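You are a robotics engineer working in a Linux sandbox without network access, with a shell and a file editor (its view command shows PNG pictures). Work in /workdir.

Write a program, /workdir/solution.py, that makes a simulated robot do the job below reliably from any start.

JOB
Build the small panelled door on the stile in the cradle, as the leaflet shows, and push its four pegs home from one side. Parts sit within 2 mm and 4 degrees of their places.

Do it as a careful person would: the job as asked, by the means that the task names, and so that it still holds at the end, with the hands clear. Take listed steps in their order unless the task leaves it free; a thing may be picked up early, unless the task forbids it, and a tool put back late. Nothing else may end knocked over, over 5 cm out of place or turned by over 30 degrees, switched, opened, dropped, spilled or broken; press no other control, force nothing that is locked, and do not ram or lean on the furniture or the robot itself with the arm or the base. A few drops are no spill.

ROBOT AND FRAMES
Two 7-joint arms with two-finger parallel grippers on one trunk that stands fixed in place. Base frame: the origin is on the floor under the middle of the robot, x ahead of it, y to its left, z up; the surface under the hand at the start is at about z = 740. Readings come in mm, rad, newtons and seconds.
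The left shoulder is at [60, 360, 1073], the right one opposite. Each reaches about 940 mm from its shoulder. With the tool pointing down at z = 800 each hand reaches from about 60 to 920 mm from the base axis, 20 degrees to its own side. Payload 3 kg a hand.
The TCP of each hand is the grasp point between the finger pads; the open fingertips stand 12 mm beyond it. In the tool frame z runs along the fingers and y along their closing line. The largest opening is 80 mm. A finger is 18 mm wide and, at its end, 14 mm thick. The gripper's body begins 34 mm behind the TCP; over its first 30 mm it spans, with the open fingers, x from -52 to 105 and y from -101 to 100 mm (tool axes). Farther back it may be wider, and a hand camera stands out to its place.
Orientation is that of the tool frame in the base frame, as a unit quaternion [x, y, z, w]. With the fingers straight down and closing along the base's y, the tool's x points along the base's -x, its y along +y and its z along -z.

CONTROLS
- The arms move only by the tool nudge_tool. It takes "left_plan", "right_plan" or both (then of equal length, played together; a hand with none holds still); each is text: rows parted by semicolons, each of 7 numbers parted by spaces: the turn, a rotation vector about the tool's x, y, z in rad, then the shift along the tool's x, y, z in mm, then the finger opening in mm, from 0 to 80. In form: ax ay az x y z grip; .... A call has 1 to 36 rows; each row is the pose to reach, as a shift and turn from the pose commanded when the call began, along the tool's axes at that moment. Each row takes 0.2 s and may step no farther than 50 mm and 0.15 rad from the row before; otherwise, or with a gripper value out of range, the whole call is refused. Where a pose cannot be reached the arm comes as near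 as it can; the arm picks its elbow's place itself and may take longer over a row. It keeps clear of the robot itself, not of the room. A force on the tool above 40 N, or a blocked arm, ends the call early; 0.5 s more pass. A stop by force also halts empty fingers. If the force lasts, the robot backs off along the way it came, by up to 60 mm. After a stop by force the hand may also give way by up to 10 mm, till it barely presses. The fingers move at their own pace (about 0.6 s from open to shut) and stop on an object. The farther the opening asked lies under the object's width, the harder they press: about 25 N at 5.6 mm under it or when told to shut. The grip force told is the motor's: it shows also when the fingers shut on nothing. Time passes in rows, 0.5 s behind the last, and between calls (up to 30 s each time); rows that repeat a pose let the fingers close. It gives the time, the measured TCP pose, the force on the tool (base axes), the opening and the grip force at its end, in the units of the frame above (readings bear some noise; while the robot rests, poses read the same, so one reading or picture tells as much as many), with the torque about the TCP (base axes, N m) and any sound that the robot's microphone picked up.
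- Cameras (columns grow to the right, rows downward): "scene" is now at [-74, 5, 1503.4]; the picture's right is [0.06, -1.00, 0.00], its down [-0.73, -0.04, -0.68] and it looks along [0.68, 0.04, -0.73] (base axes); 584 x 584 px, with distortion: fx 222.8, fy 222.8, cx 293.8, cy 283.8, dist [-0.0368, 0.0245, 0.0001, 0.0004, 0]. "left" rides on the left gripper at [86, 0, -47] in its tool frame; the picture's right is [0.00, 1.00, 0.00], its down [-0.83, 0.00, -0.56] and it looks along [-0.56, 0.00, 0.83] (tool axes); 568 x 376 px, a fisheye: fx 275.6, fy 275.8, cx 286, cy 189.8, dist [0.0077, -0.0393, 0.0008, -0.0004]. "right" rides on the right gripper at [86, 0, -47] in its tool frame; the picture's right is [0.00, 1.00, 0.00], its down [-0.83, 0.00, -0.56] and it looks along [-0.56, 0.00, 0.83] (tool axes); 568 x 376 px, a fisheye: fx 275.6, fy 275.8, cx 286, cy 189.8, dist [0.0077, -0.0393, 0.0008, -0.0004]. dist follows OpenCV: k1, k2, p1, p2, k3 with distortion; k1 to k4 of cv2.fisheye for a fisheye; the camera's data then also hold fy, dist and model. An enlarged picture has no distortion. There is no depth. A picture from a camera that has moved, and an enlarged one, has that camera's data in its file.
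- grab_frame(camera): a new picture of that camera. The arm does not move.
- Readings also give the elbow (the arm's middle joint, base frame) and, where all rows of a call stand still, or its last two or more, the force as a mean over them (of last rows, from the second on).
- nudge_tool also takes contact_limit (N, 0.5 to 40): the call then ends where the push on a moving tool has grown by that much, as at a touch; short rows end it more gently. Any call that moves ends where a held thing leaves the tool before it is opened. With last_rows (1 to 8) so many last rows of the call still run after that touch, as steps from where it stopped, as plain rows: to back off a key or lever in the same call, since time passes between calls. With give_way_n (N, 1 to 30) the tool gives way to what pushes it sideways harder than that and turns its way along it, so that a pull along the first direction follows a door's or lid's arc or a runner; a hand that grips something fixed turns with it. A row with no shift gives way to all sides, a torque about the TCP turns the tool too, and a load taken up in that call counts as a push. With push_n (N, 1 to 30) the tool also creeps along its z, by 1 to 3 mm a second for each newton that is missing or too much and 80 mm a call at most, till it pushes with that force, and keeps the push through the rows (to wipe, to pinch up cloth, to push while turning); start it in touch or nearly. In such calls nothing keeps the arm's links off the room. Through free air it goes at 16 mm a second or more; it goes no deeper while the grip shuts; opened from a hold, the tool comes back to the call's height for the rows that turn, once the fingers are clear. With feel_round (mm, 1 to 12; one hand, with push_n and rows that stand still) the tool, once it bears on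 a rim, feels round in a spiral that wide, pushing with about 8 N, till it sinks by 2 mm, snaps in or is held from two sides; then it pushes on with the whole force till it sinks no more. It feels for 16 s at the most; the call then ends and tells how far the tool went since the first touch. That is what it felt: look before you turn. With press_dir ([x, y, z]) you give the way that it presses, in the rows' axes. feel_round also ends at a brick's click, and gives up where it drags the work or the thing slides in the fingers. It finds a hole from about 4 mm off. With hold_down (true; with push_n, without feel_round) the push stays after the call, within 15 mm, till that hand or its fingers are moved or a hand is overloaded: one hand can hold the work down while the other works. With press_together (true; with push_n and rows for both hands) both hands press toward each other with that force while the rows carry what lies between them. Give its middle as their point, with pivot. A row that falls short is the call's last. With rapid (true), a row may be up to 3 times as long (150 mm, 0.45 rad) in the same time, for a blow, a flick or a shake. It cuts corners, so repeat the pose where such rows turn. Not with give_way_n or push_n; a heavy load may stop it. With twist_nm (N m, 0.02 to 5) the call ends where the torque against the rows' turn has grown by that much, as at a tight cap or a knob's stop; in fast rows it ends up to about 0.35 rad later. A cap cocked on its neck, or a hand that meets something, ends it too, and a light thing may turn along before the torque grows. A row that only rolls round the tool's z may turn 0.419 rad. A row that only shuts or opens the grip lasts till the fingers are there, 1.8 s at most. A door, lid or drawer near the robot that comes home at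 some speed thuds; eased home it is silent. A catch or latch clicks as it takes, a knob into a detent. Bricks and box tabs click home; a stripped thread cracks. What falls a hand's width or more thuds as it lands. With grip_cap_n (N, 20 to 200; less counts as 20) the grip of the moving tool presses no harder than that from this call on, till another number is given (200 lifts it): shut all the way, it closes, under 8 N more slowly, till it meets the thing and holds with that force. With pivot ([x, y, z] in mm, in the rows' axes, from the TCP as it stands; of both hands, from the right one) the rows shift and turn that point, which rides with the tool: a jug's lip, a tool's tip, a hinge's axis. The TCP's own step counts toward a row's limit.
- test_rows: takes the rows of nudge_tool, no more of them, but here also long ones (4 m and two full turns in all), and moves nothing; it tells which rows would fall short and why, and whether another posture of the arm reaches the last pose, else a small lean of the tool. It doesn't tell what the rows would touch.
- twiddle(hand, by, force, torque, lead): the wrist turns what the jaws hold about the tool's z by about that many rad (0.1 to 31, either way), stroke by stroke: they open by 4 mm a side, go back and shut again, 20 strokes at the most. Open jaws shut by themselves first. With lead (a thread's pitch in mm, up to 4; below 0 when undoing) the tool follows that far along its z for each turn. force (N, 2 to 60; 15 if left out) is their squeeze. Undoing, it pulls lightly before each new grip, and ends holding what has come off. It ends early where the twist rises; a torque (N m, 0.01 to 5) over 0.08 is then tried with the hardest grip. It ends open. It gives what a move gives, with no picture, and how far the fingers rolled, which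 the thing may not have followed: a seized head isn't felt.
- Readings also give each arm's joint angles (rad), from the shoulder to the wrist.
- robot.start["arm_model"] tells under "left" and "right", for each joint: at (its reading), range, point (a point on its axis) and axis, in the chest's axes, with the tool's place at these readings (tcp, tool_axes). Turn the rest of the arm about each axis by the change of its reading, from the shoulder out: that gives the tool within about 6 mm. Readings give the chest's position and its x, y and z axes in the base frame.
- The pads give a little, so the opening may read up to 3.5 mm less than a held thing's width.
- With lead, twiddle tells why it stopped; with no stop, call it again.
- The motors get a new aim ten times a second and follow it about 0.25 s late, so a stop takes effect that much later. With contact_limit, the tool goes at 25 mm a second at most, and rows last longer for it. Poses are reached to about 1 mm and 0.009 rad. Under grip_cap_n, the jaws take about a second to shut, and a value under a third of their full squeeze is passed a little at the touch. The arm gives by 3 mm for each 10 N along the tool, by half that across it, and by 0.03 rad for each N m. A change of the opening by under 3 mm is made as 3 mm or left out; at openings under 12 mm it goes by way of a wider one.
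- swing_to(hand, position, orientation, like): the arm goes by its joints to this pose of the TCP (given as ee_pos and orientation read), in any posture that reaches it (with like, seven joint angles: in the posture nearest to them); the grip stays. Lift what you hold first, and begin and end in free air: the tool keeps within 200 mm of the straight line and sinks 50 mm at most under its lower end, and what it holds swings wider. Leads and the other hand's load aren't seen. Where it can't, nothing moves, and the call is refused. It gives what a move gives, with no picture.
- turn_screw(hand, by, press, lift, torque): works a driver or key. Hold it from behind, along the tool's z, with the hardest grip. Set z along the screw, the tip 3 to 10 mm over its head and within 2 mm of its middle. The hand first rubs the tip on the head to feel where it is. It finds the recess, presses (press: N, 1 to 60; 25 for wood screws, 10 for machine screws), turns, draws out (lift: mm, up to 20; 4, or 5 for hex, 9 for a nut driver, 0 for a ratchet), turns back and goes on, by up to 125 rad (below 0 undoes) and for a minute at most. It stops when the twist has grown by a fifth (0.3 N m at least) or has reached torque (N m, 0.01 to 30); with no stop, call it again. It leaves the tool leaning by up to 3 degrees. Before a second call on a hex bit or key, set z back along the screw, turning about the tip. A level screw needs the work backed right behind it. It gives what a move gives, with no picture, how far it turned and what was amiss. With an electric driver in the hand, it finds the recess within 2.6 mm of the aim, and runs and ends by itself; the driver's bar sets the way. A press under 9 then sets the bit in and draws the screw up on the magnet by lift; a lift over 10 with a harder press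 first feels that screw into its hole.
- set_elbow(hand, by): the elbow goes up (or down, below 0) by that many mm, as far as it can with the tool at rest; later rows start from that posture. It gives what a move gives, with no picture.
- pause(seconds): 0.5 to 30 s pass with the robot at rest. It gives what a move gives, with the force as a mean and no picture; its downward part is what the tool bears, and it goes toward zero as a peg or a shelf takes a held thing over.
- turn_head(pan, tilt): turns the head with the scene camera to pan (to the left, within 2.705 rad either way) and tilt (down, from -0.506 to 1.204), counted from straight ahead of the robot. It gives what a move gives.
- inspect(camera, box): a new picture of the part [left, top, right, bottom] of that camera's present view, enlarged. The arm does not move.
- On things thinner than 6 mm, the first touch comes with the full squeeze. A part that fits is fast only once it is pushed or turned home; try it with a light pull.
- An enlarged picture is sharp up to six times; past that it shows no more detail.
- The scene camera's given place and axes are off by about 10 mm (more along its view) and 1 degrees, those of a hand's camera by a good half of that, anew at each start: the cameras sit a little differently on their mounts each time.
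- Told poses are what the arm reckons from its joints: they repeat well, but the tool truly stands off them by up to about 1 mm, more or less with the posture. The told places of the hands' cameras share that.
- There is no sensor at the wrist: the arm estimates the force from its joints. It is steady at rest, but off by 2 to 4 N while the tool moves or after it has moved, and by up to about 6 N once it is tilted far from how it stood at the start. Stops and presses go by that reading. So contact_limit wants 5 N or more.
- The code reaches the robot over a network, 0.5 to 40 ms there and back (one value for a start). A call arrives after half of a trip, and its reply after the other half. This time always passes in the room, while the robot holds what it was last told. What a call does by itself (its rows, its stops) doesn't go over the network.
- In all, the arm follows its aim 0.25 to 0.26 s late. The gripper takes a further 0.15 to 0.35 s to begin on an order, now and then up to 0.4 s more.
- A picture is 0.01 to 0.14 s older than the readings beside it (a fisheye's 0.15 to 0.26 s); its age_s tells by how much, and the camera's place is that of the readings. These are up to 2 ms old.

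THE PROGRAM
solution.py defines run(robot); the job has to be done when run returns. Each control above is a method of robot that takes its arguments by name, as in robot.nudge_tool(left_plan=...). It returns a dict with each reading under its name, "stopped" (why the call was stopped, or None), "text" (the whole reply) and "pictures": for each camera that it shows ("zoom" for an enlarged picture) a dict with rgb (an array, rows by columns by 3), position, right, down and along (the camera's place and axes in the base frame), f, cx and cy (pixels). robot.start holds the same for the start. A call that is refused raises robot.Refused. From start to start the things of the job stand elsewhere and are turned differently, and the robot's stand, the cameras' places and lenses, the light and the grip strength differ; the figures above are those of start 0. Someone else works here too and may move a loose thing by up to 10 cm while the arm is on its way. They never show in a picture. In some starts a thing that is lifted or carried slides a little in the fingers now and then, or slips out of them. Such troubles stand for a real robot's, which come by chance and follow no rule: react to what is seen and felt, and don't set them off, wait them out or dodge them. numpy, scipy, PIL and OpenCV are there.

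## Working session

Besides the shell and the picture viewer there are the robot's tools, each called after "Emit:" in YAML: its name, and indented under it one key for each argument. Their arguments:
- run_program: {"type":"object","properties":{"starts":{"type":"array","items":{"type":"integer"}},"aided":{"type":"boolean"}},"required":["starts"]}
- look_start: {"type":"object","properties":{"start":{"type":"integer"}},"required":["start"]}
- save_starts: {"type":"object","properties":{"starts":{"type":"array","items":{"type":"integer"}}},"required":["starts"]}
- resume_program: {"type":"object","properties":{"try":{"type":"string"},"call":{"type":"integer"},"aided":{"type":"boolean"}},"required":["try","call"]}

Start 0 reads:
time_s: 0.0
left_ee_pos: [585.9, 247.4, 1081.6]
left_orientation: [0.0, 1.0, 0.0, 0.0]
left_contact_force: [0.0, 0.0, 0.0]
left_ft_torque: [0.0, 0.0, 0.0]
left_finger_gap: 79.9
left_gripper_force: 0.1
left_joint angles: [0.084, -0.037, 0.126, 2.084, 0.005, 1.094, 0.208]
left_elbow: [129.1, 343.8, 1392.2]
right_ee_pos: [566.8, -295.1, 1125.0]
right_orientation: [0.001, 1.0, 0.0, -0.001]
right_contact_force: [0.0, 0.0, 0.0]
right_ft_torque: [0.0, 0.0, 0.0]
right_finger_gap: 79.9
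right_gripper_force: 0.1
right_joint angles: [0.063, -0.145, 0.061, 2.094, 0.01, 1.194, 0.12]
right_elbow: [95.0, -353.0, 1397.9]
chest position: [-0.0, 0.1, 1073.0]
chest axes: [[1.0, 0.0, 0.0], [0.0, 1.0, 0.0], [0.0, 0.0, 1.0]]
head pan, tilt: [0.056, 0.819]
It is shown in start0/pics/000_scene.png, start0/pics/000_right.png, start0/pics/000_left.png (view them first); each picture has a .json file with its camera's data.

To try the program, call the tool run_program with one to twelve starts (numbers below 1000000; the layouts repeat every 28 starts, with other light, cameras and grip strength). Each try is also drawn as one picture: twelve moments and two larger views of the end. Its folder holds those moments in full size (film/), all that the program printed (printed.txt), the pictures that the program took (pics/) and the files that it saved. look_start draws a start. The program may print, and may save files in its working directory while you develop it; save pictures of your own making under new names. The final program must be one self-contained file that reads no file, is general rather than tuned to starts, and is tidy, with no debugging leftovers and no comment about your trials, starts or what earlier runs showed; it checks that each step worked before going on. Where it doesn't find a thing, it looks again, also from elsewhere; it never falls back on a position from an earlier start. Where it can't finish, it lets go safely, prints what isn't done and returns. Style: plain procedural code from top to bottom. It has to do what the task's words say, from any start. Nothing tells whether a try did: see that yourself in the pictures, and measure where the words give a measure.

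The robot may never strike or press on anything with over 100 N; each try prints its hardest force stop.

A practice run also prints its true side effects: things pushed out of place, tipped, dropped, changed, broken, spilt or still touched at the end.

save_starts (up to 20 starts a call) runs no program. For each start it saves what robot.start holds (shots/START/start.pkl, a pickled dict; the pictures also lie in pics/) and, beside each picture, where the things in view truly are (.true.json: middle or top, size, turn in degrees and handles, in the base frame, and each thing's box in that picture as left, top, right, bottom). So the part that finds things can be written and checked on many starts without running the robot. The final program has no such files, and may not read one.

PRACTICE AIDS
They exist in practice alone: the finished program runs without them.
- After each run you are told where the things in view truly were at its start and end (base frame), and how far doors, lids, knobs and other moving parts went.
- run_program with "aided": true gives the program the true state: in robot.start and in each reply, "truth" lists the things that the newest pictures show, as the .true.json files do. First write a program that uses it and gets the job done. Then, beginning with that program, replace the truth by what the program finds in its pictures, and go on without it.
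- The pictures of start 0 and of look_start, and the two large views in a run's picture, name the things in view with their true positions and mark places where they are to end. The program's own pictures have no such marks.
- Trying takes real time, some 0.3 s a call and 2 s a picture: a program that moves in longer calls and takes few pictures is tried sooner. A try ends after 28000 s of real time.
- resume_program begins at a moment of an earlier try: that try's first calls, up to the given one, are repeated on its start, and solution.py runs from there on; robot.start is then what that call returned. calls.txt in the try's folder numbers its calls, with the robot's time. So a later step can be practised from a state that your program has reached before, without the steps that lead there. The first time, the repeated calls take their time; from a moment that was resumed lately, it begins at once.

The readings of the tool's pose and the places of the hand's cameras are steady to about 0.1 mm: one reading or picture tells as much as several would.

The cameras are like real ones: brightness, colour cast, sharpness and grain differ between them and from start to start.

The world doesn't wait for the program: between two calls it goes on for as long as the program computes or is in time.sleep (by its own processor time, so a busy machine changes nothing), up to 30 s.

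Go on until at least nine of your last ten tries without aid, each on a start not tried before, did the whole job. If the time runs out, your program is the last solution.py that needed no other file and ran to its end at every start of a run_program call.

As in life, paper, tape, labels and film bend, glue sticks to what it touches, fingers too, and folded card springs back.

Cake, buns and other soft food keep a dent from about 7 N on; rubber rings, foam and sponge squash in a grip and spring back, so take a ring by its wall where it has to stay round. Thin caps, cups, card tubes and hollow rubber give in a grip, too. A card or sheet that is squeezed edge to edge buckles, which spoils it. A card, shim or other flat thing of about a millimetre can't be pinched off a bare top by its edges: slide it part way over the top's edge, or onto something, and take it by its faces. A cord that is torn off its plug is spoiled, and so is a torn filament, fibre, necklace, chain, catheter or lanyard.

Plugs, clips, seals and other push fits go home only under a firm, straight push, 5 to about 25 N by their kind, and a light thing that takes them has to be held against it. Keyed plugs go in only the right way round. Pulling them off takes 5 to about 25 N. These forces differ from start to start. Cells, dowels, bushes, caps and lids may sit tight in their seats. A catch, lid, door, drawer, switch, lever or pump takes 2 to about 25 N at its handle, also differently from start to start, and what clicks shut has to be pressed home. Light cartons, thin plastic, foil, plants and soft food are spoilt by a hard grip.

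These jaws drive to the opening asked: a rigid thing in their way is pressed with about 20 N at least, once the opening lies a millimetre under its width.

```bash
cd /workdir; ls -laR . | head -50; cat start0/pics/*.json; nproc; free -g; python3 -c "import numpy, scipy, cv2, PIL; print(numpy.__version__, scipy.__version__, cv2.__version__, PIL.__version__)"
```

```text
.:
total 16
drwxr-xr-x  4 agent agent 4096 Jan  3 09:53 .
drwxr-xr-x 22 root  root  4096 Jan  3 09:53 ..
drwxr-xr-x  2 agent agent 4096 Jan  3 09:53 pics
drwxr-xr-x  3 agent agent 4096 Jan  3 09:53 start0

./pics:
total 8
drwxr-xr-x 2 agent agent 4096 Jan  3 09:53 .
drwxr-xr-x 4 agent agent 4096 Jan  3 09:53 ..

./start0:
total 12
drwxr-xr-x 3 agent agent 4096 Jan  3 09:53 .
drwxr-xr-x 4 agent agent 4096 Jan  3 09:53 ..
drwxr-xr-x 2 agent agent 4096 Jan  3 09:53 pics

./start0/pics:
total 1136
drwxr-xr-x 2 agent agent   4096 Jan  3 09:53 .
drwxr-xr-x 3 agent agent   4096 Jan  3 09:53 ..
-rw-r--r-- 1 agent agent    267 Jan  1  1970 000_left.json
-rw-r--r-- 1 agent agent 295508 Jan  1  1970 000_left.png
-rw-r--r-- 1 agent agent    271 Jan  1  1970 000_right.json
-rw-r--r-- 1 agent agent 358492 Jan  1  1970 000_right.png
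-rw-r--r-- 1 agent agent    272 Jan  1  1970 000_scene.json
-rw-r--r-- 1 agent agent 481676 Jan  1  1970 000_scene.png
{"position": [499.7, 246.3, 1127.6], "right": [-0.0009, 1.0, 0.0001], "down": [0.828, 0.0007, 0.5608], "along": [0.5608, 0.0006, -0.828], "f": 275.6, "cx": 286.0, "cy": 189.8, "fy": 275.8, "dist": [0.0077, -0.0393, 0.0008, -0.0004], "model": "fisheye", "age_s": 0.16}{"position": [480.7, -295.1, 1172.8], "right": [0.0004, 1.0, 0.0005], "down": [0.8293, -0.0007, 0.5589], "along": [0.5589, 0.0002, -0.8293], "f": 275.6, "cx": 286.0, "cy": 189.8, "fy": 275.8, "dist": [0.0077, -0.0393, 0.0008, -0.0004], "model": "fisheye", "age_s": 0.195}{"position": [-74.0, 5.0, 1503.4], "right": [0.0554, -0.9985, 0.0], "down": [-0.7285, -0.0404, -0.6839], "along": [0.6828, 0.0379, -0.7296], "f": 222.8, "cx": 293.8, "cy": 283.8, "fy": 222.8, "dist": [-0.0368, 0.0245, 0.0001, 0.0004, 0], "model": "radial", "age_s": 0.021}2
               total        used        free      shared  buff/cache   available
Mem:               3           0           3           0           0           3
Swap:              0           0           0
2.3.5 1.16.1 4.12.0 12.3.0
```

View /workdir/start0/pics/000_scene.png

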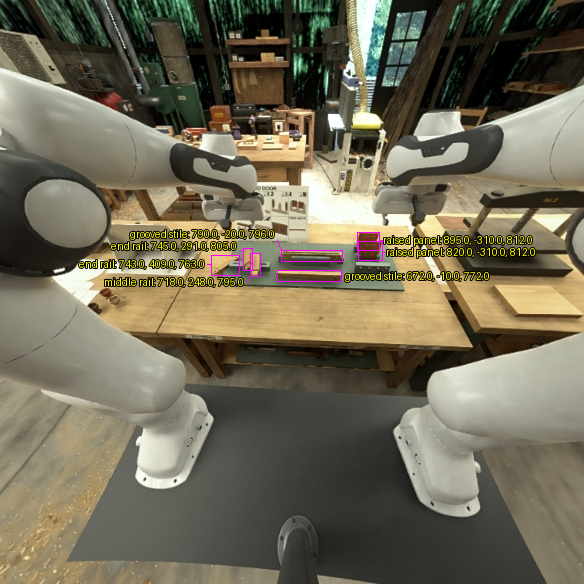

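View /workdir/start0/pics/000_right.png

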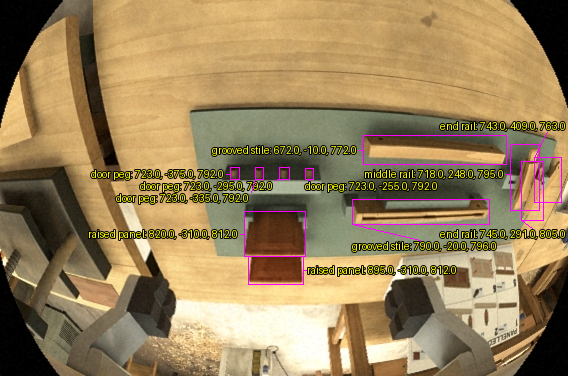

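View /workdir/start0/pics/000_left.png

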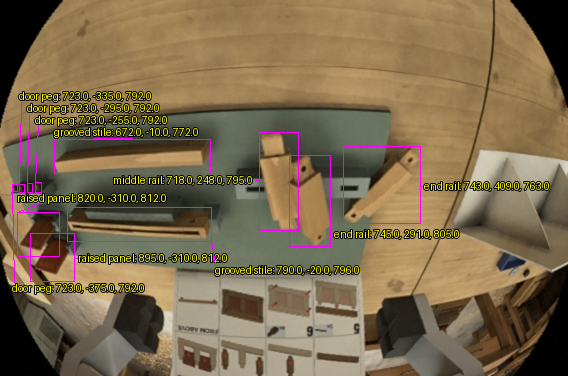

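Emit:
save_starts:
  starts: [0,1,2,3,4,5,6,7,8,9,10,11,12,13]

```text
shots/0: start.pkl, pics/000_scene.true.json, pics/000_right.true.json, pics/000_left.true.json
shots/1: start.pkl, pics/000_scene.true.json, pics/000_right.true.json, pics/000_left.true.json
shots/2: start.pkl, pics/000_scene.true.json, pics/000_right.true.json, pics/000_left.true.json
shots/3: start.pkl, pics/000_scene.true.json, pics/000_right.true.json, pics/000_left.true.json
shots/4: start.pkl, pics/000_scene.true.json, pics/000_right.true.json, pics/000_left.true.json
shots/5: start.pkl, pics/000_scene.true.json, pics/000_right.true.json, pics/000_left.true.json
shots/6: start.pkl, pics/000_scene.true.json, pics/000_right.true.json, pics/000_left.true.json
shots/7: start.pkl, pics/000_scene.true.json, pics/000_right.true.json, pics/000_left.true.json
shots/8: start.pkl, pics/000_scene.true.json, pics/000_right.true.json, pics/000_left.true.json
shots/9: start.pkl, pics/000_scene.true.json, pics/000_right.true.json, pics/000_left.true.json
shots/10: start.pkl, pics/000_scene.true.json, pics/000_right.true.json, pics/000_left.true.json
shots/11: start.pkl, pics/000_scene.true.json, pics/000_right.true.json, pics/000_left.true.json
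shots/12: start.pkl, pics/000_scene.true.json, pics/000_right.true.json, pics/000_left.true.json
shots/13: start.pkl, pics/000_scene.true.json, pics/000_right.true.json, pics/000_left.true.json
```

```bash
cd /workdir; cat > solution.py <<'EOF'
import numpy as np
def run(robot):
    s = robot.start
    for k,v in s.items():
        if k!='pictures': print(k, ':', v)
    for c,p in s['pictures'].items():
        print(c, {k:(v if k!='rgb' else v.shape) for k,v in p.items()})
    r = robot.inspect(camera='scene', box=[230,170,330,270])
    print(r['text'])
    print({k:(v if k!='rgb' else v.shape) for k,v in r['pictures']['zoom'].items()})
    r = robot.inspect(camera='scene', box=[200,160,420,320])
    r = robot.inspect(camera='left', box=[160,250,380,376])
    r = robot.inspect(camera='left', box=[230,110,430,270])
    r = robot.inspect(camera='left', box=[40,120,230,260])
    r = robot.inspect(camera='right', box=[200,140,350,300])
    r = robot.inspect(camera='right', box=[330,110,520,250])
EOF
```

```text
(no output)
```

Emit:
run_program:
  starts: [0]
  aided: true

```text
start 0: the program ran to its end; ended at 0 s after 7 calls; force stops 0; side effects: none; picture: runs/002_start0/film.png
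truly, at the start (base frame, mm): end rail middle [745.0, 291.0, 805.0], turned 106.0 degrees; end rail middle [743.0, 409.0, 763.0], turned 54.0 degrees; middle rail middle [718.0, 248.0, 795.0], turned -82.0 degrees; raised panel middle [820.0, -310.0, 812.0], turned -90.0 degrees; raised panel middle [895.0, -310.0, 812.0], turned -90.0 degrees; grooved stile middle [672.0, -10.0, 772.0], turned -90.0 degrees; door peg middle [723.0, -255.0, 792.0], turned -90.0 degrees; door peg middle [723.0, -295.0, 792.0], turned -90.0 degrees; door peg middle [723.0, -335.0, 792.0], turned -90.0 degrees; door peg middle [723.0, -375.0, 792.0], turned -90.0 degrees; grooved stile middle [790.0, -20.0, 796.0], turned -90.0 degrees
truly, at the end (base frame, mm): end rail middle [745.0, 291.0, 805.0], turned 106.0 degrees; end rail middle [743.0, 409.0, 763.0], turned 54.0 degrees; middle rail middle [718.0, 248.0, 795.0], turned -82.0 degrees; raised panel middle [820.0, -310.0, 812.0], turned -90.0 degrees; raised panel middle [895.0, -310.0, 812.0], turned -90.0 degrees; grooved stile middle [672.0, -10.0, 772.0], turned -90.0 degrees; door peg middle [723.0, -255.0, 792.0], turned -90.0 degrees; door peg middle [723.0, -295.0, 792.0], turned -90.0 degrees; door peg middle [723.0, -335.0, 792.0], turned -90.0 degrees; door peg middle [723.0, -375.0, 792.0], turned -90.0 degrees; grooved stile middle [790.0, -20.0, 796.0], turned -90.0 degrees
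.0, -1.0], [0.0843, 0.9964, 0.0], [0.0363, -0.0031, -0.9993], [0.2081, 0.9781, 0.0046], [-0.8692, 0.1828, 0.4594], [0.2059, 0.9786, 0.0001], [0.0003, -0.0002, 1.0]], 'slides': [False, False, False, False, False, False, False], 'tcp': [586.0, 247.3, 8.6], 'tool_axes': [[-1.0, -0.0001, 0.0003], [-0.0001, 1.0, 0.0002], [-0.0003, 0.0002, -1.0]]}, 'right': {'at': [0.06248, -0.14521, 0.06126, 2.0944, 0.01065, 1.19433, 0.12008], 'range': [[-2.86234, 2.86234], [-1.72788, 1.72788], [-2.86234, 2.86234], [0.10472, 3.03687], [-2.86234, 2.86234], [-0.57596, 3.12414], [-3.64774, 2.07694]], 'point': [[60.0, -360.0, 0.0], [60.0, -360.0, 0.0], [14.4, -362.9, 312.7], [95.4, -352.7, 324.6], [479.8, -305.7, 259.3], [479.8, -305.7, 259.3], [567.0, -295.2, 152.1]], 'axis': [[0.0, 0.0, 1.0], [-0.0625, 0.998, 0.0], [-0.1444, -0.009, 0.9895], [-0.1229, 0.9924, -0.0089], [0.9225, 0.1109, -0.3697], [-0.1189, 0.9929, 0.0011], [-0.0022, 0.0008, -1.0]], 'slides': [False, False, False, False, False, False, False], 'tcp': [566.7, -295.1, 52.1], 'tool_axes': [[-1.0, 0.0009, 0.0022], [0.0009, 1.0, 0.0008], [-0.0022, 0.0008, -1.0]]}}
scene {'position': array([ -74. ,    5. , 1503.4]), 'right': array([ 0.0554, -0.9985,  0.    ]), 'down': array([-0.7285, -0.0404, -0.6839]), 'along': array([ 0.6828,  0.0379, -0.7296]), 'f': 222.8, 'cx': 293.8, 'cy': 283.8, 'fy': 222.8, 'dist': array([-0.0368,  0.0245,  0.0001,  0.0004,  0.    ]), 'model': 'radial', 'age_s': 0.021, 'rgb': (584, 584, 3)}
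right {'position': array([ 480.7, -295.1, 1172.8]), 'right': array([4.e-04, 1.e+00, 5.e-04]), 'down': array([ 8.293e-01, -7.000e-04,  5.589e-01]), 'along': array([ 5.589e-01,  2.000e-04, -8.293e-01]), 'f': 275.6, 'cx': 286.0, 'cy': 189.8, 'fy': 275.8, 'dist': array([ 0.0077, -0.0393,  0.0008, -0.0004]), 'model': 'fisheye', 'age_s': 0.195, 'rgb': (376, 568, 3)}
left {'position': array([ 499.7,  246.3, 1127.6]), 'right': array([-9.e-04,  1.e+00,  1.e-04]), 'down': array([8.280e-01, 7.000e-04, 5.608e-01]), 'along': array([ 5.608e-01,  6.000e-04, -8.280e-01]), 'f': 275.6, 'cx': 286.0, 'cy': 189.8, 'fy': 275.8, 'dist': array([ 0.0077, -0.0393,  0.0008, -0.0004]), 'model': 'fisheye', 'age_s': 0.16, 'rgb': (376, 568, 3)}
5.77 times; it has an f, cx and cy of its own
{'position': array([ -74. ,    5. , 1503.4]), 'right': array([ 0.0554, -0.9985,  0.    ]), 'down': array([-0.7285, -0.0404, -0.6839]), 'along': array([ 0.6828,  0.0379, -0.7296]), 'f': 1285.2, 'cx': 372.8, 'cy': 663.3, 'age_s': 0.051, 'rgb': (584, 584, 3)}
```

```bash
cd /workdir; ls -R runs/002_start0; cat runs/002_start0/printed.txt; cat shots/0/pics/000_left.true.json; echo; cat runs/002_start0/calls.txt
```

```text
runs/002_start0:
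calls.txt
film
film.png
pics
printed.txt
solution.py

runs/002_start0/film:
00_0s.png
01_0s.png
02_0s.png
03_0s.png
04_0s.png
05_0s.png
06_0s.png
07_0s.png
08_0s.png
09_0s.png
10_0s.png
11_0s.png

runs/002_start0/pics:
000_left.json
000_left.png
000_right.json
000_right.png
000_scene.json
000_scene.png
001_zoom.json
001_zoom.png
002_zoom.json
002_zoom.png
003_zoom.json
003_zoom.png
004_zoom.json
004_zoom.png
005_zoom.json
005_zoom.png
006_zoom.json
006_zoom.png
007_zoom.json
007_zoom.png
stopped : None
text : time_s: 0.0
left_ee_pos: [585.9, 247.4, 1081.6]
left_orientation: [0.0, 1.0, 0.0, 0.0]
left_contact_force: [0.0, 0.0, 0.0]
left_ft_torque: [0.0, 0.0, 0.0]
left_finger_gap: 79.9
left_gripper_force: 0.1
left_joint angles: [0.084, -0.037, 0.126, 2.084, 0.005, 1.094, 0.208]
left_elbow: [129.1, 343.8, 1392.2]
right_ee_pos: [566.8, -295.1, 1125.0]
right_orientation: [0.001, 1.0, 0.0, -0.001]
right_contact_force: [0.0, 0.0, 0.0]
right_ft_torque: [0.0, 0.0, 0.0]
right_finger_gap: 79.9
right_gripper_force: 0.1
right_joint angles: [0.063, -0.145, 0.061, 2.094, 0.01, 1.194, 0.12]
right_elbow: [95.0, -353.0, 1397.9]
chest position: [-0.0, 0.1, 1073.0]
chest axes: [[1.0, 0.0, 0.0], [0.0, 1.0, 0.0], [0.0, 0.0, 1.0]]
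head pan, tilt: [0.056, 0.819]
time_s : 0.0
left_ee_pos : [585.9, 247.4, 1081.6]
left_orientation : [0.0, 1.0, 0.0, 0.0]
left_contact_force : [0.0, 0.0, 0.0]
left_ft_torque : [0.0, 0.0, 0.0]
left_finger_gap : 79.9
left_gripper_force : 0.1
left_joint angles : [0.084, -0.037, 0.126, 2.084, 0.005, 1.094, 0.208]
left_elbow : [129.1, 343.8, 1392.2]
right_ee_pos : [566.8, -295.1, 1125.0]
right_orientation : [0.001, 1.0, 0.0, -0.001]
right_contact_force : [0.0, 0.0, 0.0]
right_ft_torque : [0.0, 0.0, 0.0]
right_finger_gap : 79.9
right_gripper_force : 0.1
right_joint angles : [0.063, -0.145, 0.061, 2.094, 0.01, 1.194, 0.12]
right_elbow : [95.0, -353.0, 1397.9]
chest position : [-0.0, 0.1, 1073.0]
chest axes : [[1.0, 0.0, 0.0], [0.0, 1.0, 0.0], [0.0, 0.0, 1.0]]
head pan, tilt : [0.056, 0.819]
truth : [{'name': 'end rail', 'centre': [745.0, 291.0, 805.0], 'size': [40.0, 22.0, 162.0], 'yaw': 106.0, 'tilt': 86, 'foot_top_z': [779.0, 832.0]}, {'name': 'end rail', 'centre': [743.0, 409.0, 763.0], 'size': [40.0, 22.0, 162.0], 'yaw': 54.0, 'tilt': 90, 'foot_top_z': [752.0, 774.0]}, {'name': 'middle rail', 'centre': [718.0, 248.0, 795.0], 'size': [40.0, 22.0, 162.0], 'yaw': -82.0, 'tilt': 90, 'foot_top_z': [784.0, 806.0]}, {'name': 'raised panel', 'centre': [820.0, -310.0, 812.0], 'size': [98.0, 14.0, 117.0], 'yaw': -90.0, 'tilt': 0, 'foot_top_z': [753.0, 870.0]}, {'name': 'raised panel', 'centre': [895.0, -310.0, 812.0], 'size': [98.0, 14.0, 117.0], 'yaw': -90.0, 'tilt': 0, 'foot_top_z': [753.0, 870.0]}, {'name': 'grooved stile', 'centre': [672.0, -10.0, 772.0], 'size': [300.0, 22.0, 40.0], 'yaw': -90.0, 'tilt': 180, 'foot_top_z': [752.0, 792.0]}, {'name': 'door peg', 'centre': [723.0, -255.0, 792.0], 'size': [13.0, 13.0, 35.0], 'yaw': -90.0, 'tilt': 93, 'foot_top_z': [784.0, 799.0]}, {'name':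 'door peg', 'centre': [723.0, -295.0, 792.0], 'size': [13.0, 13.0, 35.0], 'yaw': -90.0, 'tilt': 93, 'foot_top_z': [784.0, 799.0]}, {'name': 'door peg', 'centre': [723.0, -335.0, 792.0], 'size': [13.0, 13.0, 35.0], 'yaw': -90.0, 'tilt': 93, 'foot_top_z': [784.0, 799.0]}, {'name': 'door peg', 'centre': [723.0, -375.0, 792.0], 'size': [13.0, 13.0, 35.0], 'yaw': -90.0, 'tilt': 93, 'foot_top_z': [784.0, 799.0]}, {'name': 'grooved stile', 'centre': [790.0, -20.0, 796.0], 'size': [300.0, 22.0, 40.0], 'yaw': -90.0, 'tilt': 0, 'foot_top_z': [776.0, 816.0]}]
arm_model : {'left': {'at': [0.0843, -0.03648, 0.12531, 2.08427, 0.00489, 1.0938, 0.20752], 'range': [[-2.86234, 2.86234], [-1.72788, 1.72788], [-2.86234, 2.86234], [0.10472, 3.03687], [-2.86234, 2.86234], [-0.57596, 3.12414], [-3.64774, 2.07694]], 'point': [[60.0, 360.0, 0.0], [60.0, 360.0, 0.0], [48.5, 361.0, 315.8], [129.2, 343.8, 318.8], [500.0, 265.4, 215.6], [500.0, 265.4, 215.6], [586.0, 247.3, 108.6]], 'axis': [[0.0, 0.0, -1.0], [0.0843, 0.9964, 0.0], [0.0363, -0.0031, -0.9993], [0.2081, 0.9781, 0.0046], [-0.8692, 0.1828, 0.4594], [0.2059, 0.9786, 0.0001], [0.0003, -0.0002, 1.0]], 'slides': [False, False, False, False, False, False, False], 'tcp': [586.0, 247.3, 8.6], 'tool_axes': [[-1.0, -0.0001, 0.0003], [-0.0001, 1.0, 0.0002], [-0.0003, 0.0002, -1.0]]}, 'right': {'at': [0.06248, -0.14521, 0.06126, 2.0944, 0.01065, 1.19433, 0.12008], 'range': [[-2.86234, 2.86234], [-1.72788, 1.72788], [-2.86234, 2.86234], [0.10472, 3.03687], [-2.86234, 2.86234], [-0.57596, 3.12414], [-3.64774, 2.07694]], 'point': [[60.0, -360.0, 0.0], [60.0, -360.0, 0.0], [14.4, -362.9, 312.7], [95.4, -352.7, 324.6], [479.8, -305.7, 259.3], [479.8, -305.7, 259.3], [567.0, -295.2, 152.1]], 'axis': [[0.0, 0.0, 1.0], [-0.0625, 0.998, 0.0], [-0.1444, -0.009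, 0.9895], [-0.1229, 0.9924, -0.0089], [0.9225, 0.1109, -0.3697], [-0.1189, 0.9929, 0.0011], [-0.0022, 0.0008, -1.0]], 'slides': [False, False, False, False, False, False, False], 'tcp': [566.7, -295.1, 52.1], 'tool_axes': [[-1.0, 0.0009, 0.0022], [0.0009, 1.0, 0.0008], [-0.0022, 0.0008, -1.0]]}}
scene {'position': array([ -74. ,    5. , 1503.4]), 'right': array([ 0.0554, -0.9985,  0.    ]), 'down': array([-0.7285, -0.0404, -0.6839]), 'along': array([ 0.6828,  0.0379, -0.7296]), 'f': 222.8, 'cx': 293.8, 'cy': 283.8, 'fy': 222.8, 'dist': array([-0.0368,  0.0245,  0.0001,  0.0004,  0.    ]), 'model': 'radial', 'age_s': 0.021, 'rgb': (584, 584, 3)}
right {'position': array([ 480.7, -295.1, 1172.8]), 'right': array([4.e-04, 1.e+00, 5.e-04]), 'down': array([ 8.293e-01, -7.000e-04,  5.589e-01]), 'along': array([ 5.589e-01,  2.000e-04, -8.293e-01]), 'f': 275.6, 'cx': 286.0, 'cy': 189.8, 'fy': 275.8, 'dist': array([ 0.0077, -0.0393,  0.0008, -0.0004]), 'model': 'fisheye', 'age_s': 0.195, 'rgb': (376, 568, 3)}
left {'position': array([ 499.7,  246.3, 1127.6]), 'right': array([-9.e-04,  1.e+00,  1.e-04]), 'down': array([8.280e-01, 7.000e-04, 5.608e-01]), 'along': array([ 5.608e-01,  6.000e-04, -8.280e-01]), 'f': 275.6, 'cx': 286.0, 'cy': 189.8, 'fy': 275.8, 'dist': array([ 0.0077, -0.0393,  0.0008, -0.0004]), 'model': 'fisheye', 'age_s': 0.16, 'rgb': (376, 568, 3)}
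5.77 times; it has an f, cx and cy of its own
{'position': array([ -74. ,    5. , 1503.4]), 'right': array([ 0.0554, -0.9985,  0.    ]), 'down': array([-0.7285, -0.0404, -0.6839]), 'along': array([ 0.6828,  0.0379, -0.7296]), 'f': 1285.2, 'cx': 372.8, 'cy': 663.3, 'age_s': 0.051, 'rgb': (584, 584, 3)}
{"time_s": 0.0, "things": [{"name": "end rail", "centre": [745.0, 291.0, 805.0], "size": [40.0, 22.0, 162.0], "yaw": 106.0, "tilt": 86, "foot_top_z": [779.0, 832.0], "box": [289, 155, 330, 246]}, {"name": "end rail", "centre": [743.0, 409.0, 763.0], "size": [40.0, 22.0, 162.0], "yaw": 54.0, "tilt": 90, "foot_top_z": [752.0, 774.0], "box": [343, 146, 420, 223]}, {"name": "middle rail", "centre": [718.0, 248.0, 795.0], "size": [40.0, 22.0, 162.0], "yaw": -82.0, "tilt": 90, "foot_top_z": [784.0, 806.0], "box": [259, 132, 298, 230]}, {"name": "raised panel", "centre": [820.0, -310.0, 812.0], "size": [98.0, 14.0, 117.0], "yaw": -90.0, "tilt": 0, "foot_top_z": [753.0, 870.0], "box": [17, 212, 59, 256]}, {"name": "raised panel", "centre": [895.0, -310.0, 812.0], "size": [98.0, 14.0, 117.0], "yaw": -90.0, "tilt": 0, "foot_top_z": [753.0, 870.0], "box": [30, 233, 74, 281]}, {"name": "grooved stile", "centre": [672.0, -10.0, 772.0], "size": [300.0, 22.0, 40.0], "yaw": -90.0, "tilt": 180, "foot_top_z": [752.0, 792.0], "box": [54, 139, 210, 173]}, {"name": "door peg", "centre": [723.0, -255.0, 792.0], "size": [13.0, 13.0, 35.0], "yaw": -90.0, "tilt": 93, "foot_top_z": [784.0, 799.0], "box": [35, 182, 41, 192]}, {"name": "door peg", "centre": [723.0, -295.0, 792.0], "size": [13.0, 13.0, 35.0], "yaw": -90.0, "tilt": 93, "foot_top_z": [784.0, 799.0], "box": [27, 183, 32, 192]}, {"name": "door peg", "centre": [723.0, -335.0, 792.0], "size": [13.0, 13.0, 35.0], "yaw": -90.0, "tilt": 93, "foot_top_z":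 [784.0, 799.0], "box": [19, 184, 24, 192]}, {"name": "door peg", "centre": [723.0, -375.0, 792.0], "size": [13.0, 13.0, 35.0], "yaw": -90.0, "tilt": 93, "foot_top_z": [784.0, 799.0], "box": [12, 184, 17, 191]}, {"name": "grooved stile", "centre": [790.0, -20.0, 796.0], "size": [300.0, 22.0, 40.0], "yaw": -90.0, "tilt": 0, "foot_top_z": [776.0, 816.0], "box": [67, 207, 211, 241]}]}
1 0.0 s inspect
2 0.0 s inspect
3 0.1 s inspect
4 0.1 s inspect
5 0.1 s inspect
6 0.1 s inspect
7 0.1 s inspect
```

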